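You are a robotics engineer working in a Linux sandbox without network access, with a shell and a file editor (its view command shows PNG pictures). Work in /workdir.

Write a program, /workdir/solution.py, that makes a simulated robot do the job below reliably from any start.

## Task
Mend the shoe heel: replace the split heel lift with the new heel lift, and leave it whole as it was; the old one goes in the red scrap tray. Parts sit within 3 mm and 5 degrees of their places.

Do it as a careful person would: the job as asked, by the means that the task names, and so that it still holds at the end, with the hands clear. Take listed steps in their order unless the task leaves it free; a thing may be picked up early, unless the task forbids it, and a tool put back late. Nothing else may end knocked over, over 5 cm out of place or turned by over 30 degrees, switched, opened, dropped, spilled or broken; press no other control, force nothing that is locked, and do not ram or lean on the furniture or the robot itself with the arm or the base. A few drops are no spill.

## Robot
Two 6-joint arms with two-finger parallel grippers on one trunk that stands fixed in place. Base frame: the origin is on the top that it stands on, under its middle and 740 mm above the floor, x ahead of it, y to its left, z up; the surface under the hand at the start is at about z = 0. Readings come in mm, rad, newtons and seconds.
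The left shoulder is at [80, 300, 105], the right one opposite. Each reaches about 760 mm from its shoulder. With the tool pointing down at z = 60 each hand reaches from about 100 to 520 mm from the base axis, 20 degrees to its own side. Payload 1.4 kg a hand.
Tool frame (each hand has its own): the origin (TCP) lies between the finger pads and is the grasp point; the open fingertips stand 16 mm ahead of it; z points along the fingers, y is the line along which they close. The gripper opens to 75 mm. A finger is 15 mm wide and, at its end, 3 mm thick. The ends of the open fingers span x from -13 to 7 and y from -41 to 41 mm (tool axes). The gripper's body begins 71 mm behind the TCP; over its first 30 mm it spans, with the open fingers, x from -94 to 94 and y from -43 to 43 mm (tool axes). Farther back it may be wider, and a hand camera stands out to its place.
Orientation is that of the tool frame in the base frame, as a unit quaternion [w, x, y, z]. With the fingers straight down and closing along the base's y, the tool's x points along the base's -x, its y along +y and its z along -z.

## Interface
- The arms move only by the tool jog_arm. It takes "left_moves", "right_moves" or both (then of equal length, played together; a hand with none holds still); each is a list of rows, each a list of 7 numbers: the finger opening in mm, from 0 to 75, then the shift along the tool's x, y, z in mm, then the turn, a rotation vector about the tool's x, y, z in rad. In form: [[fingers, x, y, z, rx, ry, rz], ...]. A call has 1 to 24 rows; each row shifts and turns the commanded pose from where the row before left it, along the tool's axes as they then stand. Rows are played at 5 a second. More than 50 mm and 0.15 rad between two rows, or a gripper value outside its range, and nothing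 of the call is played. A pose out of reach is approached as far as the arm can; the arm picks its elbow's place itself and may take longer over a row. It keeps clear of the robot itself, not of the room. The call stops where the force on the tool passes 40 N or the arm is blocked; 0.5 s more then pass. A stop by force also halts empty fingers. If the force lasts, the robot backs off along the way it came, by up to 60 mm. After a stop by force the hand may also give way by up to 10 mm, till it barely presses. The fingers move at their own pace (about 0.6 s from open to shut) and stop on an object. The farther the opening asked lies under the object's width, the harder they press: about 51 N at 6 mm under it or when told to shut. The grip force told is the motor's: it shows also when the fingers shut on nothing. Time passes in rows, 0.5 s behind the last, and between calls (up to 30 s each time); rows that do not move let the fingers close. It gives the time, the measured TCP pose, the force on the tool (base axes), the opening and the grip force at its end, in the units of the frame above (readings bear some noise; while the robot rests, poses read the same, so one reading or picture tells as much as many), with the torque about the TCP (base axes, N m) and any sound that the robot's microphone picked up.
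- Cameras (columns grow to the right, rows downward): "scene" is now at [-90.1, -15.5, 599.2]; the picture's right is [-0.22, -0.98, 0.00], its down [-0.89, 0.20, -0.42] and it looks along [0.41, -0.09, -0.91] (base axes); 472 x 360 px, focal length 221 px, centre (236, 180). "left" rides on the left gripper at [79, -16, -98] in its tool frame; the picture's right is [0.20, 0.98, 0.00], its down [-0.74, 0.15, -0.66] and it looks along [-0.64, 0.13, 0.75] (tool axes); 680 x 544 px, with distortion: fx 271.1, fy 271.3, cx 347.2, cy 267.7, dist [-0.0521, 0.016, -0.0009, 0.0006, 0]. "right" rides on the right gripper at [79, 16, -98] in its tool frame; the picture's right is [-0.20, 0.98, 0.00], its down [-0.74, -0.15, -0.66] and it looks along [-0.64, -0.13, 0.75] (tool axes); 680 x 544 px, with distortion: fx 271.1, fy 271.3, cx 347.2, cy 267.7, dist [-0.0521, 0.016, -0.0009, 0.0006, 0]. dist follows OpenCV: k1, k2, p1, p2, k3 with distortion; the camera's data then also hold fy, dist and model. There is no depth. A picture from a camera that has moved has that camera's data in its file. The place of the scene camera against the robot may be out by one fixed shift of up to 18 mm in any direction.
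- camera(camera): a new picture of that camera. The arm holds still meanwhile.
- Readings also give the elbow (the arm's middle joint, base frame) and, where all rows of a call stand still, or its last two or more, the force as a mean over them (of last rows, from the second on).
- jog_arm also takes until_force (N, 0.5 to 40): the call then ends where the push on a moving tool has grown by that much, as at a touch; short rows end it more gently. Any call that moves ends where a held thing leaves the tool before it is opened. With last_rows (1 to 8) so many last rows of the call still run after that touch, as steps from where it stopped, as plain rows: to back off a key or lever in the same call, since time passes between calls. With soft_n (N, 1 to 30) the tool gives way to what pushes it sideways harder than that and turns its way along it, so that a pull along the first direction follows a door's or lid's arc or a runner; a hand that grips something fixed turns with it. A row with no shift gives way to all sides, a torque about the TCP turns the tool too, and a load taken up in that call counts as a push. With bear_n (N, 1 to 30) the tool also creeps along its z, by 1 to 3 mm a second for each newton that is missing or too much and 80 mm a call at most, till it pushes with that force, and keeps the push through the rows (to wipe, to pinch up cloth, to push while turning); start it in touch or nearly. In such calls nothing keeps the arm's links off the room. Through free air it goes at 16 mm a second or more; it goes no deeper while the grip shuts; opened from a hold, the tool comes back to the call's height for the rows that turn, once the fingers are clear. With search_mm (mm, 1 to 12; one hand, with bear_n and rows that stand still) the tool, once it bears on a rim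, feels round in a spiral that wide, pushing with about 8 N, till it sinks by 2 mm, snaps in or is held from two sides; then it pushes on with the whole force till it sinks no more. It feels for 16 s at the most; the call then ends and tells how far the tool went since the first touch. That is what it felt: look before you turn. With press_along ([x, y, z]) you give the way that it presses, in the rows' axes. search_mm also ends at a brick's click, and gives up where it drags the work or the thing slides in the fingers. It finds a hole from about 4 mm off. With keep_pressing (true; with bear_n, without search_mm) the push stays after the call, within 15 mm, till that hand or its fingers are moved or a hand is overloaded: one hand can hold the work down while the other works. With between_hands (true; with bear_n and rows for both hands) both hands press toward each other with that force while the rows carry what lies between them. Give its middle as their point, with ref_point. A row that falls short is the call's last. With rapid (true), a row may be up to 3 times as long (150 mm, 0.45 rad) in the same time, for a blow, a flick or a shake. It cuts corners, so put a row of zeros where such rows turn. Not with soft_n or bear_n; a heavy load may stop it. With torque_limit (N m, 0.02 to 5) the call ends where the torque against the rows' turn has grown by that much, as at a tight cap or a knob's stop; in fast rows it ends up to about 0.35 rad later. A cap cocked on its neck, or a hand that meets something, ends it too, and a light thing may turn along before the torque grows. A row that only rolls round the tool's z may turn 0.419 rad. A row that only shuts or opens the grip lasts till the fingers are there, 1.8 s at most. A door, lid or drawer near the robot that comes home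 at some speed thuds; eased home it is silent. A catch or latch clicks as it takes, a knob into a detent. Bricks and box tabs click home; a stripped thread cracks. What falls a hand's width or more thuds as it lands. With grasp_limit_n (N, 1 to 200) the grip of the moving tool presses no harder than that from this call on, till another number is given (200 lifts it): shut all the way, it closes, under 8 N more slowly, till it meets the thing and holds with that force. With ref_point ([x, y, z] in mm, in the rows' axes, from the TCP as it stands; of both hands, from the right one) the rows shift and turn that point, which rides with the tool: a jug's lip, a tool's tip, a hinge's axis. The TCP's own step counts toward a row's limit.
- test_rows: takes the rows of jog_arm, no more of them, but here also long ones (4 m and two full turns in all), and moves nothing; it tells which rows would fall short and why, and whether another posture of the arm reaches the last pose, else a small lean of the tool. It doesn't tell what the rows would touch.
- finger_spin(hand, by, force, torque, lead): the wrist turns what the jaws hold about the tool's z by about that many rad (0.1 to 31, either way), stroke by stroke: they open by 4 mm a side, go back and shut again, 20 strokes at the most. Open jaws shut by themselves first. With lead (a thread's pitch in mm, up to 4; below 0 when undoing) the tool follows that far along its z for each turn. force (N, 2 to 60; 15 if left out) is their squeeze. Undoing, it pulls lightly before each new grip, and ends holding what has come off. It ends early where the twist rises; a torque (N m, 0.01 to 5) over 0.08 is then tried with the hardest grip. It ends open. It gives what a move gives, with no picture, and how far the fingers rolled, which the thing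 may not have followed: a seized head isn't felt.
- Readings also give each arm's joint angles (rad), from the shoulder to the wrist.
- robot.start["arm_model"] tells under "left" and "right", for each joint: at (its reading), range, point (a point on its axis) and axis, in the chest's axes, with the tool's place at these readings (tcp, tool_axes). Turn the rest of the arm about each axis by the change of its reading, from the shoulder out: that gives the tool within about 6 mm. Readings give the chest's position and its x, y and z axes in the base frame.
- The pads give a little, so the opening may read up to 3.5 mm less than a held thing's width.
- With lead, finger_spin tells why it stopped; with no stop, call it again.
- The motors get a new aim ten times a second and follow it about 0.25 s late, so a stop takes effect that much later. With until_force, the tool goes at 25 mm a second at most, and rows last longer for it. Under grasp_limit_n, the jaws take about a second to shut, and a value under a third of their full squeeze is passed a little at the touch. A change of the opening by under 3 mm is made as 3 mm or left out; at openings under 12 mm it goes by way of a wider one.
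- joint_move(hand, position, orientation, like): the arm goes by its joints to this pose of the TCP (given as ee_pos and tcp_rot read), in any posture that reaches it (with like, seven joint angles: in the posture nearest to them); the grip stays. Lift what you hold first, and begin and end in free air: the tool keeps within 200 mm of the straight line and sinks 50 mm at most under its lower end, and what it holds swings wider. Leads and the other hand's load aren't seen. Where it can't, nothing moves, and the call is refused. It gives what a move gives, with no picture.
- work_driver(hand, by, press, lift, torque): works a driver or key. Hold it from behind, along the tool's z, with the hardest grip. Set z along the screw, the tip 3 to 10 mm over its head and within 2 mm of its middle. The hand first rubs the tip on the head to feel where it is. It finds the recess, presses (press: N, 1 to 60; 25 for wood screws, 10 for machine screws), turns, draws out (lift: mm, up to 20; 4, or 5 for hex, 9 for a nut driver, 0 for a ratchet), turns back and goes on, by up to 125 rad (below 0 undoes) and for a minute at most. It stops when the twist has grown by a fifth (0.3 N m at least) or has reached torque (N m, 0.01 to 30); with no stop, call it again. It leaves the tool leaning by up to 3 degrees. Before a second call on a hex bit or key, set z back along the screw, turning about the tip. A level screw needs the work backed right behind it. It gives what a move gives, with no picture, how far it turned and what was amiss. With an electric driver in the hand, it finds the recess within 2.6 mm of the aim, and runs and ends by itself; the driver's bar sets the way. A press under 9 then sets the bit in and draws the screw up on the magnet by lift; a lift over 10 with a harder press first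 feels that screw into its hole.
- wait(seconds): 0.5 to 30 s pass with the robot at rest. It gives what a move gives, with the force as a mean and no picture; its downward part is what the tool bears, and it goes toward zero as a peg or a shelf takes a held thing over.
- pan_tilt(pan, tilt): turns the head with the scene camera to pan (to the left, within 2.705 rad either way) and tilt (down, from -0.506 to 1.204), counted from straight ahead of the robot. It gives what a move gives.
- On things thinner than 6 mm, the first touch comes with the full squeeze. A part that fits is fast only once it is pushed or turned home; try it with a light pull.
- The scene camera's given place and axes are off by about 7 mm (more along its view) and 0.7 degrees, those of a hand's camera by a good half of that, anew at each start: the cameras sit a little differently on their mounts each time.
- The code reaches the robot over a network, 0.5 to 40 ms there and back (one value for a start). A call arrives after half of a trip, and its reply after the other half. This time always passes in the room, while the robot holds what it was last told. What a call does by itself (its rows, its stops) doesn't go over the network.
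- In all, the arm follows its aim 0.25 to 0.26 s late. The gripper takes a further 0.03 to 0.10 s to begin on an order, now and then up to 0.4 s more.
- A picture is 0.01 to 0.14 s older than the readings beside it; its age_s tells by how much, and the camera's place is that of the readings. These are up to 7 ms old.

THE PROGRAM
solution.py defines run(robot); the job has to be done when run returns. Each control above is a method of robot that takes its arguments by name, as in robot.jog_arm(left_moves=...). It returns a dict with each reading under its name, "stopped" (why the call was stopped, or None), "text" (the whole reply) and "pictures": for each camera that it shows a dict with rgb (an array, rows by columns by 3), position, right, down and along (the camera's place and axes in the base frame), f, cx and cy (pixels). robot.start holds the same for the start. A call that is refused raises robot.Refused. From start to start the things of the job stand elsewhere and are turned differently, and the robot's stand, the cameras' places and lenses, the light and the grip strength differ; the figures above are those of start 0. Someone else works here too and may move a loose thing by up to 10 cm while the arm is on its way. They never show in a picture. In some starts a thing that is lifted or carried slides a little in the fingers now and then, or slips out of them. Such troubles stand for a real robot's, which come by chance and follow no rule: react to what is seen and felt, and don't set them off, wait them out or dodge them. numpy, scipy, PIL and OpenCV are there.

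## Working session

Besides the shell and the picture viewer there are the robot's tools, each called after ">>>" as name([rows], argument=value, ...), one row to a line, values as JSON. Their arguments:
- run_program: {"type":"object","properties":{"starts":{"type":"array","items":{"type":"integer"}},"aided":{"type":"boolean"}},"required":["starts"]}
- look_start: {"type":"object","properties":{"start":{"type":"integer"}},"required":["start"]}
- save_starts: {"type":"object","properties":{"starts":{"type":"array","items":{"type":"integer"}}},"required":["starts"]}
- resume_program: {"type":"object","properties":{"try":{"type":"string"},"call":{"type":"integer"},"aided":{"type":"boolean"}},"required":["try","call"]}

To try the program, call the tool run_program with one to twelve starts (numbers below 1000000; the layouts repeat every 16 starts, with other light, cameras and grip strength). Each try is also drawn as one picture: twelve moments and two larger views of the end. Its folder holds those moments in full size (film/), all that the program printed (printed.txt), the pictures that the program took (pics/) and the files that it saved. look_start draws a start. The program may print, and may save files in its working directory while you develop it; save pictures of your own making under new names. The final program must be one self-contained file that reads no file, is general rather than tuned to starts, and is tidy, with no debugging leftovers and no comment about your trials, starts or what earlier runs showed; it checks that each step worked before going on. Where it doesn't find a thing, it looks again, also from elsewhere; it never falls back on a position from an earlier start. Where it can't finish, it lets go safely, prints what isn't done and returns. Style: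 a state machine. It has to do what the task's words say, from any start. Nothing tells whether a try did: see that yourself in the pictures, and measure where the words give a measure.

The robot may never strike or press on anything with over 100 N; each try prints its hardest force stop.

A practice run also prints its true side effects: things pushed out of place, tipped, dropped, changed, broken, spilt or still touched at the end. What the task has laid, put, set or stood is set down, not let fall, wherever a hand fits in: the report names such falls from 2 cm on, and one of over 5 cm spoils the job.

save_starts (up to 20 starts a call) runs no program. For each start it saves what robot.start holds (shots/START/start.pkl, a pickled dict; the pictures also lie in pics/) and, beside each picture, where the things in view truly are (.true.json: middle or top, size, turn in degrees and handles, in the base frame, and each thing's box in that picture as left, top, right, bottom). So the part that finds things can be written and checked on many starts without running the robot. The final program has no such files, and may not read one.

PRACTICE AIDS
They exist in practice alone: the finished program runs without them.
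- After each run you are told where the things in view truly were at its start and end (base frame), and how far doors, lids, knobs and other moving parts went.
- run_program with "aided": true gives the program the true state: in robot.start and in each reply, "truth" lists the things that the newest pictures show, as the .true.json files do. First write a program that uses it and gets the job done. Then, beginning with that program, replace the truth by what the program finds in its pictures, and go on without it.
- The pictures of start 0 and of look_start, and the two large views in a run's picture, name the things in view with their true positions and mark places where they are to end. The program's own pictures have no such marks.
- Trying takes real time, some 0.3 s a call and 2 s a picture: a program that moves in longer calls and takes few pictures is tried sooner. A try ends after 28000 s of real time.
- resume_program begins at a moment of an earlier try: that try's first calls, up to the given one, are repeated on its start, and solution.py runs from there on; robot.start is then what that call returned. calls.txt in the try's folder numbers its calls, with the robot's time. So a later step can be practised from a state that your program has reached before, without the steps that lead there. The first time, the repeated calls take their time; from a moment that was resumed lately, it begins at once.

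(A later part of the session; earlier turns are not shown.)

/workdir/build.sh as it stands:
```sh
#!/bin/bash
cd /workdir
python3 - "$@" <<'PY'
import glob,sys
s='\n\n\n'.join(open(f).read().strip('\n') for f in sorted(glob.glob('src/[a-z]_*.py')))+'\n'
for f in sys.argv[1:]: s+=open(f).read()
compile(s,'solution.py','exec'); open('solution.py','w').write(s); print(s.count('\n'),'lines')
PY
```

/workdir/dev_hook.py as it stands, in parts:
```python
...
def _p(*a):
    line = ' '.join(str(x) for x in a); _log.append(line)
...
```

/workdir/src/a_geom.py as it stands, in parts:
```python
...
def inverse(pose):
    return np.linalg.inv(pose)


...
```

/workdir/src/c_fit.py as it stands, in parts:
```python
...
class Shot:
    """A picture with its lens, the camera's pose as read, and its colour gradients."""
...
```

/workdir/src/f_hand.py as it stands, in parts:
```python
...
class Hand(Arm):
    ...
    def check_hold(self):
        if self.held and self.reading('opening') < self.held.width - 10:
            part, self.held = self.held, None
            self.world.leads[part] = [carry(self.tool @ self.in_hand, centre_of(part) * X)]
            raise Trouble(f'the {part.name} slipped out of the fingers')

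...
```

```bash
cd /workdir; cat src/e_arm.py src/f_hand.py
```

```text
# ---------------------------------------------------------------- the arms

class Trouble(Exception):
    """A step did not work out."""


class Chain:
    """The six joints of one arm."""

    def __init__(self, start, side):
        model = start['arm_model'][side]
        chest = frame_of_axes(start['chest position'], *start['chest axes'])
        self.used = [k for k, axis in enumerate(model['axis']) if np.any(axis)]
        self.home = np.array(model['at'])[self.used]
        self.limits = np.array(model['range'])[self.used]
        self.points = carry(chest, model['point'])[self.used]
        self.axes = unit(np.array(model['axis'])[self.used]) @ chest[:3, :3].T
        self.tool = chest @ frame_of_axes(model['tcp'], *model['tool_axes'])
        self.foot = self.points[0] * [1, 1, 0]

    def forward(self, joints):
        """The tool's pose, and how it shifts and turns with each joint."""
        pose, axes, points = np.eye(4), [], []
        for axis, point, angle in zip(self.axes, self.points, joints - self.home):
            axes.append(pose[:3, :3] @ axis)
            points.append(carry(pose, point))
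            link = frame(turn=axis * angle)
            link[:3, 3] = point - link[:3, :3] @ point
            pose = pose @ link
        pose = pose @ self.tool
        return pose, np.vstack([np.cross(axes, pose[:3, 3] - np.array(points)).T, np.array(axes).T])

    def pose(self, joints):
        return self.forward(joints)[0]

    def bearing(self, place):
        return np.arctan2(place[1] - self.foot[1], place[0] - self.foot[0])

    def seed(self, goal):
        """The usual posture, swung toward a goal and rolled to its heading."""
        joints = self.home.copy()
        joints[0] += (self.bearing(goal[:3, 3]) - self.bearing(self.tool[:3, 3])) * self.axes[0, 2]
        pose, rates = self.forward(joints)
        joints[5] += wrapped(heading(goal) - heading(pose)) * np.sign(rates[5, 5])
        return joints

    def solve(self, goal, joints=None, margin=0.04):
        """Joint angles for a pose that keep a margin from their limits, or None."""
        joints = self.seed(goal) if joints is None else joints
        weight = np.repeat([1.0, 200.0], 3)
        for _ in range(25):
            pose, rates = self.forward(joints)
            error = weight * np.r_[goal[:3, 3] - pose[:3, 3], turn_of(goal @ inverse(pose))]
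            if np.abs(error).max() < 0.01:
                inside = (joints > self.limits[:, 0] + margin) & (joints < self.limits[:, 1] - margin)
                return joints if inside.all() else None
            rates *= weight[:, None]
            step = np.linalg.solve(rates.T @ rates + 25 * np.eye(6), rates.T @ error)
            joints = joints + step * min(1, 0.4 / np.abs(step).max())
        return None


class Arm:
    """One arm, with what is known of its joints' offsets and of how far friction lets them trail."""

    def __init__(self, robot, side):
        self.robot, self.side = robot, side
        self.chain = Chain(robot.start, side)
        self.offset = np.zeros(6)
        self.lag = np.outer([-1, 1], [0.006, 0.02, 0.017, 0.02, 0.016, 0.014])
        self.fingers = WIDE
        self.aim = None
        self.reply = robot.start

    def reading(self, name):
        return np.array(self.reply[f'{self.side}_{name}'], float)

    @property
    def motors(self):
        return self.reading('joint angles')[self.chain.used]

    @property
    def joints(self):
        return self.motors + self.offset

    @property
    def tool(self):
        return self.chain.pose(self.joints)

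    def trim(self, seen, height):
        """Correct the joints' offsets by a thing that is seen at a pose but lies level at a known height."""
        tool, rates = self.chain.forward(self.joints)
        rise = rates[2] + np.cross(rates[3:].T, seen[:3, 3] - tool[:3, 3])[:, 2]
        doubt = np.array([1.5, 0.4 * DEG, 0.4 * DEG])
        rates = np.vstack([rise, rates[3:5]]) / doubt[:, None]
        error = np.r_[height - seen[2, 3], np.cross(seen[:3, 2], Z)[:2]] / doubt
        firmness = np.diag((np.array([1, 0.7, 1, 2, 2, 1]) * DEG) ** -2)
        self.offset = self.offset + np.linalg.solve(rates.T @ rates + firmness, rates.T @ error)

    def relax(self):
        """Aim the motors at where they are, which ends any push and makes the commanded pose known."""
        aim = self.chain.pose(self.motors + self.lag.mean(axis=0))
        x, y, z, w = Rotation.from_matrix(aim[:3, :3]).as_quat().tolist()
        self.reply = self.robot.joint_move(hand=self.side, position=aim[:3, 3].tolist(), orientation=[w, x, y, z],
                                           like=self.reading('joint angles').tolist())
        self.aim = aim

    def jog(self, steps, **options):
        rows = [[float(self.fingers), *map(float, step)] for step in steps]
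        self.reply = self.robot.jog_arm(**{f'{self.side}_moves': rows}, **options)
        if self.reply['stopped'] or 'out of reach' in self.reply['text']:
            self.aim = None
            raise Trouble(f"the {self.side} hand stopped: {self.reply['stopped'] or 'out of reach'}")

    def command(self, postures, stride):
        """Lead the motors' aim through postures and let the joints come to rest."""
        if self.aim is None:
            self.relax()
        steps, start = [], self.chain.solve(self.aim, self.motors, -1)
        for posture in postures:
            ends = [self.chain.pose(start + share * (posture - start)) for share in np.linspace(0, 1, 9)]
            longest = max(size(gap(a, b), stride, 0.14) for a, b in zip(ends, ends[1:]))
            for share in np.linspace(0, 1, int(8.2 * longest) + 2)[1:]:
                pose = self.chain.pose(start + share * (posture - start))
                steps.append(gap(self.aim, pose))
                self.aim = pose
            start = posture
        steps += [np.zeros(6)] * 2
        for first in range(0, len(steps), 24):
            self.jog(steps[first:first + 24])

    def follow(self, postures, stride=40.0, free=True):
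        """Go through postures, aiming each joint ahead by as much as it trails. A move in free air tells how much."""
        aims, last, was = [], self.joints, np.zeros(6)
        for posture in postures:
            run = posture - last
            way = np.sign(run) * (np.abs(run) > DEAD_STEP)
            lead = self.lag.mean(axis=0) + way * (self.lag[1] - self.lag[0]) / 2 - self.offset
            if (way != was).any() and np.abs(run).max() > 0.05:
                aims.append(last + run * 0.025 / np.abs(run).max() + lead)
            aims.append(posture + lead)
            last, was = posture, way
        self.command(aims, stride)
        if free:
            for row, moved in zip(self.lag, (run < -0.5 * RUN_UP, run > 0.5 * RUN_UP)):
                row[moved] += 0.5 * np.clip(last - self.joints, -0.015, 0.015)[moved]
            self.lag = np.clip(self.lag, [[-0.045], [-0.01]], [[0.01], [0.045]])

    def posture(self, goal, joints=None):
        joints = self.chain.solve(goal, self.joints if joints is None else joints, 0.0)
        if joints is None:
            raise Trouble(f'the {self.side} hand cannot reach')
        return joints

    def line(self, start, goal, stride):
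        """Postures along the straight way from a posture to a pose."""
        origin, postures = self.chain.pose(start), [start]
        step = gap(origin, goal)
        for share in np.linspace(0, 1, int(size(step, stride, 0.12)) + 2)[1:]:
            postures.append(self.posture(origin @ frame(share * step[:3], share * step[3:]), postures[-1]))
        return postures[1:]

    def glide(self, goal, stride=15.0, free=True):
        self.follow(self.line(self.joints, goal, stride), stride + 20, free)

    def approach(self, goal):
        """Come down on a pose with a run-up in every joint: friction spoils smaller steps."""
        end = self.posture(goal)
        run = self.posture(raised(goal, 12)) - end
        self.follow([end + np.where(run > -DEAD_STEP, 1, -1) * np.maximum(np.abs(run), RUN_UP), end])

    def ease(self):
        """End a push where the hand stands."""
        self.follow([self.joints], free=False)

    def grip(self, opening):
        self.fingers = opening
        self.jog(np.zeros((3, 6)))
# ---------------------------------------------------------------- the hands

class World:
    """What is known of the things on the table."""

    def __init__(self):
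        self.stack = list(WORN)
        self.lying = {}
        self.leads = {}
        self.tray = None
        self.fixed = [Block(np.eye(4), (0, 0, 0), (0, 0, 700), 45.0)]


class Hand(Arm):
    """An arm with its camera and the part that it holds."""

    def __init__(self, robot, side, world):
        super().__init__(robot, side)
        self.world = world
        self.outward = 1 if side == 'left' else -1
        self.mount = MOUNTS[side]
        self.stand = None
        self.held = self.in_hand = None
        self.resting = False
        world.fixed.append(Block(frame(self.chain.foot), (0, 0, 0), (0, 0, 130), 60.0))

    # ---- seeing

    def calibrate(self, picture):
        """Find how the camera sits from where it sees the open fingers."""
        fit = fit_model(Shot(picture), finger_model(self.side, WIDE), inverse(MOUNTS[self.side]), spread(4, 0.4), 20)
        if scores(fit, 0.7):
            self.mount = inverse(fit.pose)
        return scores(fit, 0.7)

    def look(self):
        """A picture without the gripper; the pose of a held part is measured anew and the part left out too."""
        self.reply = self.robot.camera(camera=self.side)
        self.check_hold()
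        shot, back = Shot(self.reply['pictures'][self.side], self.tool @ self.mount), inverse(self.mount)
        opening = self.reading('opening')
        shot.cover(carry(back, corners_of((-45, -60, -110), (25, 60, -62))))
        if self.held:
            self.see_held(shot)
            shot.cover(carry(back @ self.in_hand, outline_of(self.held)))
        for side, outline in finger_outlines(self.side, opening):
            root = corners_of((-36, opening / 2, -66), (10, opening / 2 + 25, -66)) * [1, side, 1]
            shot.cover(carry(back, np.vstack([outline, root])))
        return shot

    def see_held(self, shot):
        guess = inverse(self.mount) @ self.in_hand
        fit = fit_model(shot, part_model(self.held), guess, spread(3, 4), 12)
        if not scores(fit, 0.85):
            swung = [inverse(self.mount) @ frame(Z * 12, Y * angle * DEG) @ frame(-Z * 12) @ self.in_hand
                     for angle in (-30, -15, 0, 15, 30)]
            fit = best_of([fit] + [fit_model(shot, part_model(self.held), pose, spread(6, 8), 24) for pose in swung])
        if not scores(fit, 0.6):
            raise Trouble(f'the {self.held.name} does not show in the fingers')
        self.in_hand = self.mount @ fit.pose

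    def see_stand(self, shot, stack, search=True):
        """Measure where the stand is; it is level, so it also tells how the hand is really turned."""
        fit = fit_model(shot, stand_model(stack), inverse(shot.pose) @ self.stand, spread(5, 2.5), 20)
        if search and not scores(fit, 0.9):
            fit = best_of([fit, sight_stand(shot, stack, self.stand[:3, 3], 90)])
        if not scores(fit, 0.75) or fit.count < 60:
            return False
        self.trim(shot.pose @ fit.pose, SEAT_Z)
        shot.pose = self.tool @ self.mount
        self.stand = shot.pose @ fit.pose
        return True

    def see_part(self, shot, part, near):
        """The pose of a part that should lie close to a known pose, or None."""
        fit = fit_model(shot, part_model(part), inverse(shot.pose) @ near, spread(4, 4), 16)
        if scores(fit, 0.75) and tint_error(shot.top_tint(part, fit.pose), part) < 1:
            return shot.pose @ fit.pose
        return None

    # ---- finding the way

    def obstacles(self, without=None):
        parts = [Block(pose, (0, 0, 0), (0, 0, -20), 36.0) for part, pose in self.world.lying.items() if part != without]
        return self.world.fixed + parts + ([] if self.stand is None else shoe_blocks(self.stand, self.world.stack))

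    def points(self):
        points = gripper_points(self.side, self.reading('opening'))
        return np.vstack([points, carry(self.in_hand, outline_of(self.held))]) if self.held else points

    def room_at(self, pose, points, without=None, rise=40.0):
        """How clear of everything the hand keeps on its way straight down to a pose; below 0 out of reach."""
        if self.chain.solve(pose) is None or self.chain.solve(raised(pose, rise)) is None:
            return -np.inf
        return clearance(carry(pose, points) + np.arange(0, 130, 15)[:, None, None] * Z, self.obstacles(without))

    def over(self, pose, height):
        """A pose straight above another, leaning outward as far as the arm needs to get there."""
        place = np.r_[pose[:2, 3], max(height, pose[2, 3])]
        bearing = self.chain.bearing(place)
        for lean in np.arange(0, 45, 5) * DEG:
            lifted = frame(place, lean * np.array([np.sin(bearing), -np.cos(bearing), 0])) @ frame(-pose[:3, 3]) @ pose
            if self.chain.solve(lifted) is not None:
                return lifted
        return pose

    def around(self, radius, bearing, height, pitch):
        """A pose by its distance and bearing from the arm's foot, facing away from it."""
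        place = self.chain.foot + [radius * np.cos(bearing), radius * np.sin(bearing), height]
        return pointing_down(place, bearing, pitch)

    def crossing(self, postures):
        """The least clearance on the way through postures, low things on the table included."""
        poses = [self.chain.pose(joints) for a, b in zip(postures, postures[1:])
                 for joints in np.linspace(a, b, int(np.abs(b - a).max() / 0.06) + 2)]
        points = np.array([carry(pose, self.points()) for pose in poses])
        return min(clearance(points, self.obstacles()), points[..., 2].min() - LOW_THINGS)

    def travel(self, goal):
        """Go up, across and down to a pose, no higher than it takes to keep clear of everything."""
        start, end, ways = self.joints, self.chain.solve(goal, margin=0.0), []
        if end is None:
            raise Trouble(f'the {self.side} hand cannot reach')
        for height, draw_in in [(height, False) for height in (0, 85, 120, 155, 190, 215)] + [(190, True), (215, True)]:
            try:
                up, down = (self.line(joints, self.over(self.chain.pose(joints), height), 30) for joints in (start, end))
                inner = [self.posture(self.around(260, self.chain.bearing(pose[:3, 3]), height, 20 * DEG), self.chain.home)
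                         for pose in (self.tool, goal) if draw_in]
            except Trouble:
                continue
            room = self.crossing([up[-1], *inner, down[-1]])
            ways.append((room, up + inner + down[::-1] + [end]))
            if room > 22:
                break
        room, way = max(ways, key=lambda pair: pair[0], default=(-np.inf, None))
        if room < 3:
            raise Trouble(f'the {self.side} hand has no clear way')
        self.resting = False
        self.follow([b for a, b in zip([start] + way, way) if np.abs(b - a).max() > 0.002] or [end])
        if size(gap(self.tool, goal), 25, 10 * DEG) > 1:
            self.aim = None
            raise Trouble(f'the {self.side} hand was held back on its way')

    def rest(self):
        if not self.resting:
            self.travel(self.around(280, self.outward * 105 * DEG, 185, 15 * DEG))
            self.resting = True

    def viewpoint(self, place):
        """A free pose from which the camera sees a place past the shoe, or None."""
        bearing, points = self.chain.bearing(place), self.points()
        for distance in (200, 260):
            for turn in np.array([0, 35, -35, 70, -70, 100, -100]) * DEG:
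                for pitch in np.array([5, 20, -10, 35]) * DEG:
                    pose = pointing_down(place, bearing + turn, pitch)
                    pose = pose @ frame(-self.mount[:3, 3] - distance * np.array([-0.36, 0, 0.93]))
                    ray = np.linspace(carry(pose, self.mount[:3, 3]), place, 16)[:-4]
                    if (self.chain.solve(pose) is not None and clearance(carry(pose, points), self.obstacles()) > 25
                            and clearance(ray, shoe_blocks(self.stand, self.world.stack)) > 15):
                        return pose
        return None

    # ---- handling

    def jog(self, steps, **options):
        try:
            super().jog(steps, **options)
        finally:
            self.check_hold()

    def check_hold(self):
        if self.held and self.reading('opening') < self.held.width - 10:
            part, self.held = self.held, None
            self.world.leads[part] = [carry(self.tool @ self.in_hand, centre_of(part) * X)]
            raise Trouble(f'the {part.name} slipped out of the fingers')

    def close_on(self, part, pose):
        self.grip(0.0)
        if not -5 < self.reading('opening') - part.width < 4:
            raise Trouble(f'the fingers did not close on the {part.name}')
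        self.held, self.in_hand = part, inverse(self.tool) @ pose

    def let_go(self, opening=WIDE):
        """Open the fingers and draw them up clear of the part; gives where it was left."""
        self.ease()
        pose, self.held = self.tool @ self.in_hand, None
        self.grip(opening)
        self.glide(self.over(self.tool, self.tool[2, 3] + 35))
        return pose

    def push_down(self, depth, stride=5.0):
        """Aim so far straight down; gives how far the hand stayed above that."""
        goal = raised(self.tool, -depth)
        self.glide(goal, stride, free=False)
        return self.tool[2, 3] - goal[2, 3]

    def set_down(self, pose, opening=WIDE):
        """Lower the held part on to a pose until something bears it, and let go."""
        goal = pose @ inverse(self.in_hand)
        self.travel(raised(goal, 45))
        self.look()
        goal = pose @ inverse(self.in_hand)
        self.glide(raised(goal, 5), 10)
        while self.push_down(12) < 6:
            if self.tool[2, 3] < goal[2, 3] - 25:
                raise Trouble(f'nothing bears the {self.held.name}')
        return self.let_go(opening)
```

```bash
cd /workdir; cat src/g_job.py dev_hook.py; cat tmp/lib.py
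```

```text
# ---------------------------------------------------------------- the job

class Job:
    """The state machine: each state does one step, checks it and returns the next state."""

    def __init__(self, robot):
        self.robot, self.world = robot, World()
        self.left, self.right = self.hands = [Hand(robot, side, self.world) for side in ('left', 'right')]
        self.scrapped = self.clicked = False
        self.tried = Counter()

    def run(self):
        state, steps = self.survey, Counter()
        while state:
            steps['all'] += 1
            try:
                state = state()
            except (Trouble, self.robot.Refused) as trouble:
                print(f'{state.__name__}: {trouble}')
                steps['failed'] += 1
                state = self.recover
            if state and (steps['failed'] > MOST_FAILURES or steps['all'] > MOST_STEPS):
                state = self.give_up()

    # ---- what is to be done

    def holder(self):
        return next((hand for hand in self.hands if hand.held), None)

    def owner(self, part):
        """The hand that brings a part to where it belongs."""
        return self.right if part == SPLIT else self.left

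    def wanted(self):
        """The part that is to be moved next."""
        stack = self.world.stack
        if stack != MENDED[:len(stack)]:
            return stack[-1]
        if not self.scrapped:
            return SPLIT
        return MENDED[len(stack)] if len(stack) < len(MENDED) else None

    def use(self, hand):
        for other in self.hands:
            if other is not hand:
                other.rest()
        return hand

    def seat_for(self, hand, layer):
        return hand.stand @ frame(Z * height_of(self.world.stack[:layer]))

    def tray_pose(self, hand, in_hand):
        """A pose for the old lift in the tray at which the hand can hold it, or None."""
        points = gripper_points(hand.side, SPLIT.width)
        way = hand.chain.bearing(self.world.tray[:3, 3]) + np.pi - heading(inverse(in_hand))
        for turn in np.array([0, 45, -45, 90, -90]) * DEG:
            pose = frame(self.world.tray[:3, 3] + Z * TRAY_FLOOR, Z * (way + turn)) @ frame(-centre_of(SPLIT) * X)
            if hand.room_at(pose @ inverse(in_hand), points) > 10:
                return pose
        return None

    def can_deliver(self, hand, part, in_hand):
        """Whether a hand that holds a part like this can put it where it belongs."""
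        if part == SPLIT:
            return self.tray_pose(hand, in_hand) is not None
        tool = self.seat_for(hand, len(self.world.stack)) @ inverse(in_hand)
        upright = -5 * DEG < np.arcsin(tool[:3, 2] @ hand.stand[:3, 0]) < 32 * DEG
        return (hand is self.left and upright and abs(wrapped(heading(inverse(in_hand)) - np.pi)) < 20 * DEG
                and hand.chain.solve(tool) is not None and hand.chain.solve(raised(tool, 55)) is not None)

    def grips_for(self, hand, part, pose, direct=False):
        """Ways to grip a lying part, the best first: room round the hand counts, and not having to regrip."""
        points, grips = gripper_points(hand.side, WIDE), []
        for turn in (0,) if direct else (0, 180, 90, -90):
            for pitch in (15,) if direct else (15, 20, 10, 25, 5, 30, 0, -10, -20):
                grip = grip_on(part, turn * DEG, pitch * DEG)
                room = hand.room_at(pose @ grip, points, part)
                if room > 2:
                    delivers = self.can_deliver(hand, part, inverse(grip))
                    merit = min(room, 14) + 7 * delivers - 0.1 * abs(pitch - 15) - 2 * (turn % 180 != 0)
                    if delivers or not direct:
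                        grips.append((merit - 5 * self.tried[part, hand.side, turn], turn, grip))
        return sorted(grips, key=lambda entry: -entry[0])

    def scene_shots(self):
        for hand in self.hands:
            hand.rest()
        for pan in (0.3, -0.3):
            self.robot.pan_tilt(pan=pan, tilt=1.15)
            yield Shot(self.robot.camera(camera='scene')['pictures']['scene'])

    # ---- states

    def survey(self):
        """Find the stand, the tray, the leaflet and the new lift."""
        for hand in self.hands:
            if not hand.calibrate(self.robot.start['pictures'][hand.side]):
                hand.rest()
                hand.calibrate(self.robot.camera(camera=hand.side)['pictures'][hand.side])
            if not hand.resting:
                hand.glide(hand.around(280, hand.chain.bearing(hand.tool[:3, 3]), 185, 15 * DEG), 30)
        shots = list(self.scene_shots())
        stands = [(sight_stand(shot, WORN, WORKPLACE, 400, True), shot) for shot in shots]
        stands = [level(shot.pose @ fit.pose, SEAT_Z) for fit, shot in stands if scores(fit, 0.82)]
        trays = [tray for shot in shots[::-1] if (tray := TopView(shot, WORKPLACE + 20 * Z, 600, 4).tray()) is not None]
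        if not stands or not trays:
            raise Trouble('the shoe or the tray is not in sight')
        self.left.stand = self.right.stand = stands[0]
        self.world.tray = trays[0]
        self.world.fixed += filter(None, [TopView(shots[0], WORKPLACE + 250 * X, 600, 5).leaflet()])
        found = sight_parts(shots[0], NEW, WORKPLACE, 450, True)
        if found and found[0][0] > 0.9:
            self.world.lying[NEW] = found[0][1]
        return self.choose

    def choose(self):
        hand, part = self.holder(), self.wanted()
        if self.world.tray is None:
            return self.survey
        if hand:
            if hand.held != part or not self.can_deliver(hand, part, hand.in_hand):
                return self.park
            return self.scrap if part == SPLIT else self.put_on
        if part is None:
            return self.finish if self.clicked else self.press_home
        if part in self.world.stack:
            return self.take_off
        return self.pick_up if part in self.world.lying else self.search

    def take_off(self):
        """Grip the top part of the heel by its sides and draw it off the pins."""
        stack = self.world.stack
        part, layer = stack[-1], len(stack) - 1
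        hand = self.use(self.owner(part))
        turn = 0.0 if hand is self.left else np.pi
        grips = [grip_on(part, turn, pitch * DEG) for pitch in (15, 18, 21, 24, 27, 30)]
        grip = next((grip for grip in grips
                     if hand.chain.solve(raised(self.seat_for(hand, layer) @ grip, 50)) is not None), grips[-1])

        def goal():
            if not hand.see_stand(hand.look(), stack):
                raise Trouble('the heel is not in sight')
            return self.seat_for(hand, layer) @ grip

        hand.grip(WIDE)
        hand.travel(hand.over(self.seat_for(hand, layer) @ grip, 195))
        hand.glide(raised(goal(), 22))
        self.home_in(hand, goal, [3.0, 2.0, 1.3])
        hand.close_on(part, self.seat_for(hand, layer))
        start = hand.tool
        clear = PIN_TOP - height_of(stack[:layer]) + 8
        for pull in (clear + 8, clear + 30, clear + 55):
            hand.glide(hand.over(start, start[2, 3] + pull), 6, free=False)
            if hand.tool[2, 3] - start[2, 3] > clear:
                break
        else:
            hand.let_go()
            raise Trouble(f'the {part.name} does not come off')
        stack.pop()
        self.clicked = False
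        hand.glide(hand.over(start, 190))
        if not hand.see_stand(hand.look(), stack):
            raise Trouble('the heel does not look as it should')
        return self.choose

    def home_in(self, hand, goal, within):
        """Come down on a goal that is measured anew each time, until the hand is close enough to it."""
        target = goal()
        for attempt in range(8):
            hand.approach(target)
            target = goal()
            miss = carry(inverse(hand.stand), [hand.tool[:3, 3], target[:3, 3]])
            slack = 1 + max(attempt - 2, 0) * 0.25
            if (np.abs(miss[0] - miss[1]) < slack * np.array(within)).all() and size(gap(hand.tool, target), 9, 2 * DEG) < slack:
                return
        raise Trouble('the hand does not get close enough')

    def park(self):
        """Set the held part down on bare table, turned so that it can be taken from there to where it belongs."""
        hand = self.use(self.holder())
        part, owner = hand.held, self.owner(hand.held)
        outward = (65, 95, 35, 0, -30) if hand is owner else (-45, -70, -25)
        for bearing in np.array(outward) * DEG * hand.outward:
            hand.travel(hand.around(280 if hand is owner else 340, bearing, 185, 15 * DEG))
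            view = TopView(hand.look(), hand.tool[:3, 3] * [1, 1, 0], 200, 2.0)
            room, places = view.room()[::6, ::6].ravel(), view.places[::6, ::6].reshape(-1, 3)
            merit = np.minimum(room, 62) - 0.05 * np.linalg.norm(places - hand.tool[:3, 3] * [1, 1, 0], axis=1)
            for place in [places[k] for k in np.argsort(-merit) if room[k] > 50][:40]:
                for turn in np.array([0, 30, -30, 60, -60, 90, -90]) * DEG:
                    pose = frame(place, Z * (owner.chain.bearing(place) + turn))
                    tool = pose @ inverse(hand.in_hand)
                    if (hand.room_at(tool, gripper_points(hand.side, WIDE)) > 20
                            and self.grips_for(owner, part, pose, direct=True)):
                        self.world.lying[part] = hand.set_down(pose)
                        return self.choose
        raise Trouble(f'there is no room to set the {part.name} down')

    def scrap(self):
        """Lay the split lift in the tray."""
        hand = self.use(self.holder())
        for attempt in range(3):
            above = hand.over(self.tray_pose(hand, hand.in_hand) @ inverse(hand.in_hand), 170)
            hand.travel(above)
            tray = TopView(hand.look(), self.world.tray[:3, 3] + 20 * Z, 260, 3.0).tray()
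            if tray is None:
                self.robot.pan_tilt(pan=-0.4, tilt=1.15)
                hand.rest()
                shot = Shot(self.robot.camera(camera='scene')['pictures']['scene'])
                tray = TopView(shot, WORKPLACE + 20 * Z, 600, 4).tray()
                self.world.tray = self.world.tray if tray is None else tray
                raise Trouble('the tray is not where it was')
            moved, self.world.tray = np.linalg.norm(tray[:3, 3] - self.world.tray[:3, 3]), tray
            if not self.can_deliver(hand, SPLIT, hand.in_hand):
                return self.choose
            if moved < 25:
                break
        self.world.lying[SPLIT] = hand.set_down(self.tray_pose(hand, hand.in_hand), SPLIT.width + 10)
        hand.glide(hand.over(hand.tool, 130))
        hand.grip(WIDE)
        shot = hand.look()
        self.note(hand, shot, SPLIT, hand.see_part(shot, SPLIT, self.world.lying[SPLIT]))
        return self.choose

    def note(self, hand, shot, part, pose):
        """Take note of where a picture shows a part: nowhere, on the pins, in the tray or lying loose."""
        self.world.lying.pop(part, None)
        if pose is None:
            return
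        self.world.leads.pop(part, None)
        if size(gap(self.seat_for(hand, len(self.world.stack)), pose), 5, 8 * DEG) < 1:
            self.world.stack.append(part)
            return
        tray = TopView(shot, pose[:3, 3] * [1, 1, 0] + 20 * Z, 140, 3.0).tray() if part == SPLIT else None
        if tray is not None and np.abs(carry(inverse(tray) @ pose, centre_of(part)))[:2].max() < 42 and tilt(pose) < 12 * DEG:
            self.scrapped = True
        else:
            self.world.lying[part] = pose

    def search(self):
        """Look for the wanted part: where it was last, wherever the head camera suggests, then all round."""
        part = self.wanted()
        leads = list(self.world.leads.pop(part, []))
        leads += [place * [1, 1, 0] for place in leads]
        found = [pair for shot in self.scene_shots() for pair in sight_parts(shot, part, WORKPLACE, 500, True)]
        found.sort(key=lambda pair: -pair[0])
        leads = [pose[:3, 3] for score, pose in found if score > 0.9][:2] + leads
        leads += list(carry(raised(self.left.stand, -SEAT_Z), [[20, 90, 0], [-70, 70, 0], [140, 90, 0]]))
        leads += [pose[:3, 3] for score, pose in found if 0.75 < score <= 0.9][:3]
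        leads += [hand.around(radius, hand.outward * bearing * DEG, 0, 0)[:3, 3] for hand in (self.owner(part), *self.hands)
                  for radius in (220, 380) for bearing in (-60, -20, 20, 60, 100)]
        seen = []
        for place in leads:
            if all(np.linalg.norm(place - other) > 25 for other in seen) and self.inspect(part, place):
                return self.choose
            seen.append(place)
        raise Trouble(f'the {part.name} is nowhere to be seen')

    def inspect(self, part, place):
        """Look closely for a part round a place; tells whether it is there."""
        for hand in sorted(self.hands, key=lambda hand: np.linalg.norm(place - hand.chain.foot) - 150 * (hand is self.owner(part))):
            viewpoint = hand.viewpoint(place)
            if viewpoint is not None:
                self.use(hand).travel(viewpoint)
                shot = hand.look()
                hand.see_stand(shot, self.world.stack, search=False)
                found = [pose for score, pose in sight_parts(shot, part, place, 170) if score > 0.78]
                self.note(hand, shot, part, found[0] if found else None)
                return bool(found)
        return False

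    def pick_up(self):
        """Look at the wanted part where it lies, and grip it."""
        part, lying = self.wanted(), self.world.lying
        last = lying.pop(part)[:3, 3]
        if not self.inspect(part, last):
            self.world.leads[part] = [last + 70 * way for way in (X, -X, Y, -Y)]
        if part not in lying:
            return self.choose
        choices = [(hand, self.grips_for(hand, part, lying[part])) for hand in sorted(self.hands, key=lambda hand: hand is not self.owner(part))]
        hand, (_, turn, grip) = next(((hand, grips[0]) for hand, grips in choices if grips), (None, (None,) * 3))
        if hand is None:
            raise Trouble(f'no hand can get at the {part.name}')

        def goal():
            shot = hand.look()
            hand.see_stand(shot, self.world.stack, search=False)
            pose = hand.see_part(shot, part, lying[part])
            if pose is None:
                found = [pose for score, pose in sight_parts(shot, part, lying[part][:3, 3], 50) if score > 0.78]
                if not found or size(gap(found[0], lying[part]), 30, 15 * DEG) > 1:
                    raise Trouble(f'the {part.name} is not where it was')
                pose = found[0]
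            lying[part] = pose
            return pose @ grip

        self.use(hand).travel(raised(lying[part] @ grip, 40))
        hand.glide(raised(goal(), 18))
        self.tried[part, hand.side, turn] += 1
        self.home_in(hand, goal, [2.5, 2.5, 2.0])
        hand.close_on(part, lying[part])
        self.tried[part, hand.side, turn] -= 1
        del lying[part]
        hand.glide(raised(hand.tool, 40))
        hand.look()
        return self.choose

    def put_on(self):
        """Bring the held part's holes over the pins and push it down on to the stack."""
        hand, stack = self.use(self.left), self.world.stack
        part, layer = hand.held, len(stack)

        def goal():
            if not hand.see_stand(hand.look(), stack):
                raise Trouble('the heel is not in sight')
            return hand.stand @ frame(Z * (PIN_TOP + 3)) @ inverse(hand.in_hand)

        hand.travel(hand.over(hand.stand @ inverse(hand.in_hand), 195))
        goal()
        if not self.can_deliver(hand, part, hand.in_hand):
            return self.choose
        self.home_in(hand, goal, [0.9, 0.9, 1.5])

        def height():
            hand.see_stand(hand.look(), stack, search=False)
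            return gap(self.seat_for(hand, layer), hand.tool @ hand.in_hand)[2]

        hand.push_down(14, 4)
        above = height()
        if above > PIN_TOP - height_of(stack) - 2:
            raise Trouble(f'the {part.name} missed the pins')
        for push in (8, 20, 40, 60):
            hand.push_down(max(above, 0) + push)
            self.clicked = part == TIP and 'click' in hand.reply['text']
            above = height()
            if above < 1.0:
                break
        pose = hand.let_go()
        shot = hand.look()
        hand.see_stand(shot, stack + [part])
        self.note(hand, shot, part, hand.see_part(shot, part, pose))
        return self.choose

    def press_home(self):
        self.clicked = True
        return self.choose

    def recover(self):
        """Get the hands up and free after a step that failed."""
        for hand in self.hands:
            if not hand.resting:
                hand.relax()
                if not hand.held:
                    hand.grip(WIDE)
                hand.glide(hand.over(hand.tool, min(hand.tool[2, 3] + 45, 195)), free=False)
        return self.choose

    def finish(self):
        for hand in self.hands:
            hand.rest()
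        print('The heel is mended and the split lift lies in the tray.')

    def give_up(self):
        print('Not done.')


def run(robot):
    Job(robot).run()


# ---- DEV
import re as _re, time as _time
np.set_printoptions(precision=1, suppress=True, linewidth=200)
VERBOSE = True
_log = []
def _p(*a):
    line = ' '.join(str(x) for x in a); _log.append(line)
class _Spy:
    def __init__(s, r): s.r = r; s.start = r.start; s.Refused = r.Refused; s.t = 0; s.n = 0; s.truth = {}
    def __getattr__(s, name):
        def call(**kw):
            rep = getattr(s.r, name)(**kw); s.t = rep.get('time', s.t); s.n += 1
            for t in rep.get('truth', []):
                if 'centre' in t: s.truth[t['name']] = t
            extra = {k: v for k, v in rep.items() if not _re.match(r'(left_|right_|chest|head|time|text|pictures|truth|age)', k) and v}
            h = kw.get('hand') or kw.get('camera') or next((k[:-6] for k in kw if k.endswith('_moves')), None)
            if name == 'camera': _p(f'   #{s.n} camera', h, extra or '')
            elif h: _p(f'   #{s.n} {s.t}', name, h, len(kw.get(h+'_moves', [])), rep[h+'_ee_pos'], 'F', rep.get(h+'_mean force', rep[h+'_ft_force']), 'T', rep[h+'_ft_torque'], 'g', rep[h+'_opening'], rep[h+'_grasp_force'], extra or '')
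            return rep
        return call
def _g(e): return f'{e[:3]} {e[3:]/DEG}'
def _wrap(cls, name, after):
    f = getattr(cls, name)
    def w(self, *a, **k):
        out = f(self, *a, **k); after(self, out, *a, **k); return out
    w.__name__ = name; setattr(cls, name, w)
_fit = fit_model; _last = []
def fit_model(*a, **k):
    f = _fit(*a, **k)
    if f: _last.append(f'{f.score:.2f}/{f.count}')
    return f
def _fits():
    s = ' '.join(_last[-7:]); _last.clear(); return s
_wrap(Hand, 'see_stand', lambda s, o, *a, **k: _p('      stand', o, _fits(), s.stand[:3, 3], round(heading(s.stand)/DEG, 1), 'off', s.offset/DEG, ('held@stand ' + _g(gap(s.stand, s.tool@s.in_hand))) if s.held else ''))
_wrap(Hand, 'see_held', lambda s, o, *a: _p('      held', s.held.name, _fits(), 'tips', carry(inverse(s.in_hand), Z*16), 'rot', turn_of(inverse(s.in_hand)@inverse(pointing_down((0, 0, 0), 0)))/DEG, 'tint', np.round(a[0].top_tint(s.held, inverse(s.mount)@s.in_hand), 2).tolist()))
_wrap(Hand, 'see_part', lambda s, o, *a: _p('      part', a[1].name, _fits(), None if o is None else (o[:3, 3], round(heading(o)/DEG), round(tilt(o)/DEG), np.round(a[0].top_tint(a[1], inverse(a[0].pose)@o), 2).tolist())))
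_wrap(Hand, 'approach', lambda s, o, g: _p('      approach err', (s.tool-g)[:3, 3]))
_wrap(Hand, 'push_down', lambda s, o, *a: _p('      push', a, round(o, 1), 'lag', (1e3*(s.chain.solve(s.aim, s.motors, -1)-s.motors)).round()))
_wrap(Job, 'inspect', lambda s, o, part, place: _p('    inspect', part.name, place, o, _fits(), s.world.lying[part][:3, 3] if part in s.world.lying else ''))
_wrap(Job, 'grips_for', lambda s, o, h, part, pose, direct=False: direct or _p('    grips', h.side, [(round(m, 1), t, round(np.arccos(-g[2, 2])/DEG)) for m, t, g in o[:4]]))
def _state(name):
    f = getattr(Job, name)
    def w(self):
        part = self.holder().held if self.holder() else self.wanted()
        _p(f'== {name} {part.name if part else ""} t={self.robot.t} #{self.robot.n}'); _seq.append(f'{name}:{part.name.split()[0] if part else ""}#{self.robot.n}')
        try: return f(self)
        except Exception as e: _p('   !!', repr(e), _fits()); _seq[-1] += '!'; raise
    w.__name__ = name; setattr(Job, name, w)
_seq = []
for _n in ('survey', 'take_off', 'park', 'scrap', 'search', 'pick_up', 'put_on', 'press_home', 'recover', 'finish', 'turn_over', 'draw_out', 'check'):
    if hasattr(Job, _n): _state(_n)
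def run(robot):
    try: Job(_Spy(robot)).run()
    finally:
        open('log.txt', 'w').write('\n'.join(_log)); print(' '.join(_seq))
import glob, pickle, sys, json, time, os
for f in sorted(glob.glob('src/[a-z]_*.py')): exec(compile(open(f).read(), f, 'exec'))
import vis
np.set_printoptions(precision=2,suppress=True,linewidth=170)
def pics(n,cam): return sorted(glob.glob(f'data/{n}/pics/*_{cam}.png'))
def truth(n): return json.load(open(f'data/{n}/truth2.json'))
def tpose(t,part):
    p=frame(t['centre'],Z*t['yaw']*DEG); return p@frame(-centre_of(part))
def drawfit(s,model,pose,box=None,scale=2,gamma=.8,extra=()):
    o=Outline(s,model,pose);px=o.place(pose)[0];c=o.clarities(pose)>.4
    rgb=s.rgb.copy(); rgb[s.covered>0]=rgb[s.covered>0]*.7+[0,0,70]
    return vis.zoom({'rgb':rgb.clip(0,255).astype(np.uint8)},box or (0,0,s.width,s.height),scale,lines=extra,pts=[(px[c],(0,255,0)),(px[~c],(255,0,255))],gamma=gamma)
def tile(ims,cols):
    h=max(i.shape[0] for i in ims);w=max(i.shape[1] for i in ims);W=np.zeros((h*((len(ims)+cols-1)//cols),w*cols,3),np.uint8)
    for k,i in enumerate(ims): W[(k//cols)*h:(k//cols)*h+i.shape[0],(k%cols)*w:(k%cols)*w+i.shape[1]]=i
    return W
def cover_hand(s,hand,mount,opening):
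    for side,o in finger_outlines(hand,opening):
        root=np.array([[x,y+opening/2,-66] for x in (-36,10) for y in (0,25)])*[1,side,1]
        s.cover(carry(inverse(mount),np.vstack([o,root])))
    s.cover(carry(inverse(mount),corners_of((-45,-60,-110),(25,60,-62))))
def handshot(f,hand,opening=75,mounts={}):
    d=os.path.dirname(f); 
    if (d,hand) not in mounts:
        s0=Shot(vis.load(f'{d}/000_{hand}.png')); mounts[d,hand]=inverse(fit_model(s0,finger_model(hand,75),inverse(MOUNTS[hand]),spread(4,.4),20).pose)
    s=Shot(vis.load(f)); cover_hand(s,hand,mounts[d,hand],opening); s.mount=mounts[d,hand]; return s
```

>>> run_program(starts=[0])

```text
start 0: the program crashed; ended at 26 s after 14 calls; force stops 0; side effects: none; picture: runs/015_start0/film.png
truly, at the start (base frame, mm): new heel lift middle [407.0, 247.0, 6.0], turned 49.0 degrees; sound heel lift middle [250.0, 71.0, 120.0], turned -90.0 degrees; rubber heel tip middle [250.0, 70.0, 132.0], turned -90.0 degrees; split heel lift middle [250.0, 71.0, 108.0], turned -90.0 degrees; red scrap tray top [320.0, -300.0, 4.0], turned -90.0 degrees; red scrap tray middle [320.0, -300.0, 15.0], turned -90.0 degrees; narrow heel lift middle [312.0, 350.0, 22.0], turned 0.0 degrees; lift board middle [310.0, 300.0, 8.0], turned -90.0 degrees; leaflet middle [608.0, 265.0, 133.0], turned -88.0 degrees; mended loafer middle [578.0, -387.0, 44.0], turned -82.0 degrees; mended loafer middle [682.0, -373.0, 44.0], turned -82.0 degrees
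truly, at the end (base frame, mm): new heel lift middle [407.0, 247.0, 6.0], turned 49.0 degrees; sound heel lift middle [250.0, 71.0, 120.0], turned -90.0 degrees; rubber heel tip middle [250.0, 70.0, 132.0], turned -90.0 degrees; split heel lift middle [250.0, 71.0, 108.0], turned -90.0 degrees; red scrap tray top [320.0, -300.0, 4.0], turned -90.0 degrees; lift board middle [310.0, 300.0, 8.0], turned -90.0 degrees; narrow heel lift middle [312.0, 350.0, 22.0], turned 0.0 degrees; leaflet middle [608.0, 265.0, 133.0], turned -88.0 degrees; red scrap tray middle [320.0, -300.0, 15.0], turned -90.0 degrees
survey:rubber#0 take_off:rubber#10!
Traceback (most recent call last):
  File "solution.py", line 1394, in run
    try: Job(_Spy(robot)).run()
         ~~~~~~~~~~~~~~~~~~~~^^
  File "solution.py", line 989, in run
    state = state()
  File "solution.py", line 1387, in w
    try: return f(self)
                ~^^^^^^
  File "solution.py", line 1119, in take_off
    hand.glide(raised(goal(), 22))
                      ~~~~^^
  File "solution.py", line 1113, in goal
    if not hand.see_stand(hand.look(), stack):
                          ~~~~~~~~~^^
  File "solution.py", line 803, in look
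    shot, back = Shot(self.reply['pictures'][self.side], self.tool @ self.mount), inverse(self.mount)
                                                         ^^^^^^^^^
  File "solution.py", line 671, in tool
    return self.chain.pose(self.joints)
                           ^^^^^^^^^^^
  File "solution.py", line 667, in joints
    return self.motors + self.offset
           ^^^^^^^^^^^
  File "solution.py", line 663, in motors
    return self.reading('joint angles')[self.chain.used]
           ~~~~~~~~~~~~^^^^^^^^^^^^^^^^
  File "solution.py", line 659, in reading
    return np.array(self.reply[f'{self.side}_{name}'], float)
                    ~~~~~~~~~~^^^^^^^^^^^^^^^^^^^^^^^
KeyError: 'left_joint angles'
```

```bash
cd /workdir; cat runs/015_start0/log.txt; sed -i 's/        self.reply = self.robot.camera(camera=self.side)\n//' src/f_hand.py
python3 - <<'E'
p='src/f_hand.py'; s=open(p).read()
s=s.replace("""        self.reply = self.robot.camera(camera=self.side)
        self.check_hold()
        shot, back = Shot(self.reply['pictures'][self.side], self.tool @ self.mount), inverse(self.mount)
""","""        picture = self.robot.camera(camera=self.side)['pictures'][self.side]
        shot, back = Shot(picture, self.tool @ self.mount), inverse(self.mount)
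""")
open(p,'w').write(s)
p='dev_hook.py'; s=open(p).read()
s=s.replace("""_p(f'   #{s.n} camera', h, extra or '')""","""_p(f'   #{s.n} camera', h, extra or '', list(rep) if s.n < 12 else '')""")
open(p,'w').write(s)
E
./build.sh dev_hook.py
```

```text
== survey rubber heel tip t=0 #0
   #1 0.8 joint_move left 0 [399.1, 291.5, 115.5] F [0.0, 0.4, -0.8] T [0.03, 0.02, 0.02] g 74.9 0.1 
   #2 3.0 jog_arm left 8 [337.0, 295.1, 185.8] F [2.41, 0.69, 1.77] T [-0.05, 0.03, 0.0] g 74.9 0.0 {"left joints allow a turn about the tool's z of": [2.094, -2.094]}
   #3 3.8 joint_move right 0 [399.4, -292.0, 122.2] F [-0.2, 1.0, -0.4] T [-0.02, 0.01, -0.01] g 74.9 0.1 
   #4 5.5 jog_arm right 6 [341.0, -294.6, 186.1] F [1.4, -0.45, 1.83] T [0.04, 0.09, -0.02] g 74.9 0.0 {"right joints allow a turn about the tool's z of": [2.094, -2.094]}
   #5 9.4 jog_arm left 17 [-14.5, 571.2, 186.0] F [0.06, -0.72, 0.39] T [-0.07, 0.03, 0.03] g 74.9 0.0 {"left joints allow a turn about the tool's z of": [2.094, -2.094]}
   #6 13.4 jog_arm right 17 [-15.8, -565.0, 185.5] F [-0.49, 0.15, 1.73] T [0.02, -0.01, -0.03] g 74.9 0.1 {"right joints allow a turn about the tool's z of": [2.094, -2.094]}
   #8 camera scene 
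   #10 camera scene 
== take_off rubber heel tip t=16.2 #10
   #11 18.8 jog_arm left 3 [-14.8, 571.2, 185.5] F [0.3, -0.97, 0.23] T [-0.05, 0.04, 0.0] g 74.9 0.0 {"left joints allow a turn about the tool's z of": [2.094, -2.094]}
   #12 24.2 jog_arm left 24 [300.0, 130.2, 192.3] F [-3.0, 1.5, -2.1] T [-0.01, -0.08, 0.03] g 74.9 0.1 {"left joints allow a turn about the tool's z of": [1.396, -2.967]}
   #13 25.5 jog_arm left 4 [259.6, 81.0, 193.8] F [-2.25, 1.7, -2.24] T [0.02, -0.05, 0.03] g 74.9 0.1 {"left joints allow a turn about the tool's z of": [1.222, -2.967]}
   #14 camera left 
   !! KeyError('left_joint angles') 0.64/223 0.45/199 0.51/208 0.96/77 0.58/58 0.64/72 0.62/681395 lines
```

>>> run_program(starts=[0], aided=true)

```text
start 0: the program ran to its end; ended at 417 s after 254 calls; force stops 0; side effects: none; picture: runs/016_start0/film.png
truly, at the start (base frame, mm): new heel lift middle [407.0, 247.0, 6.0], turned 49.0 degrees; sound heel lift middle [250.0, 71.0, 120.0], turned -90.0 degrees; rubber heel tip middle [250.0, 70.0, 132.0], turned -90.0 degrees; split heel lift middle [250.0, 71.0, 108.0], turned -90.0 degrees; red scrap tray top [320.0, -300.0, 4.0], turned -90.0 degrees; red scrap tray middle [320.0, -300.0, 15.0], turned -90.0 degrees; narrow heel lift middle [312.0, 350.0, 22.0], turned 0.0 degrees; lift board middle [310.0, 300.0, 8.0], turned -90.0 degrees; leaflet middle [608.0, 265.0, 133.0], turned -88.0 degrees; mended loafer middle [578.0, -387.0, 44.0], turned -82.0 degrees; mended loafer middle [682.0, -373.0, 44.0], turned -82.0 degrees
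truly, at the end (base frame, mm): new heel lift middle [250.0, 71.0, 108.0], turned -89.0 degrees; sound heel lift middle [278.0, 554.0, 6.0], turned 51.0 degrees; split heel lift middle [322.0, -302.0, 10.0], turned 179.0 degrees; red scrap tray top [320.0, -300.0, 4.0], turned -90.0 degrees; narrow heel lift middle [312.0, 350.0, 22.0], turned 0.0 degrees
take_off: the right hand stopped: stopped in row 14 (right hand): the arm was blocked (hand on something outside); the commanded pose is now the measured one
scrap: the right hand stopped: stopped in row 8 (right hand): the arm was blocked (hand on something outside); the commanded pose is now the measured one
scrap: the right hand stopped: stopped in row 8 (right hand): the arm was blocked (hand on something outside); the commanded pose is now the measured one
scrap: the split heel lift slipped out of the fingers
search: the new heel lift is nowhere to be seen
search: the new heel lift is nowhere to be seen
Not done.
survey:rubber#0 take_off:rubber#10 park:rubber#26 take_off:sound#35 park:sound#47 take_off:split#57! recover:split#71 scrap:split#73! recover:split#74 scrap:split#76! recover:split#77 scrap:split#79! recover:split#80 take_off:split#83 scrap:split#94 pick_up:new#107 put_on:new#119 search:new#139! recover:new#199 search:new#202!
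```

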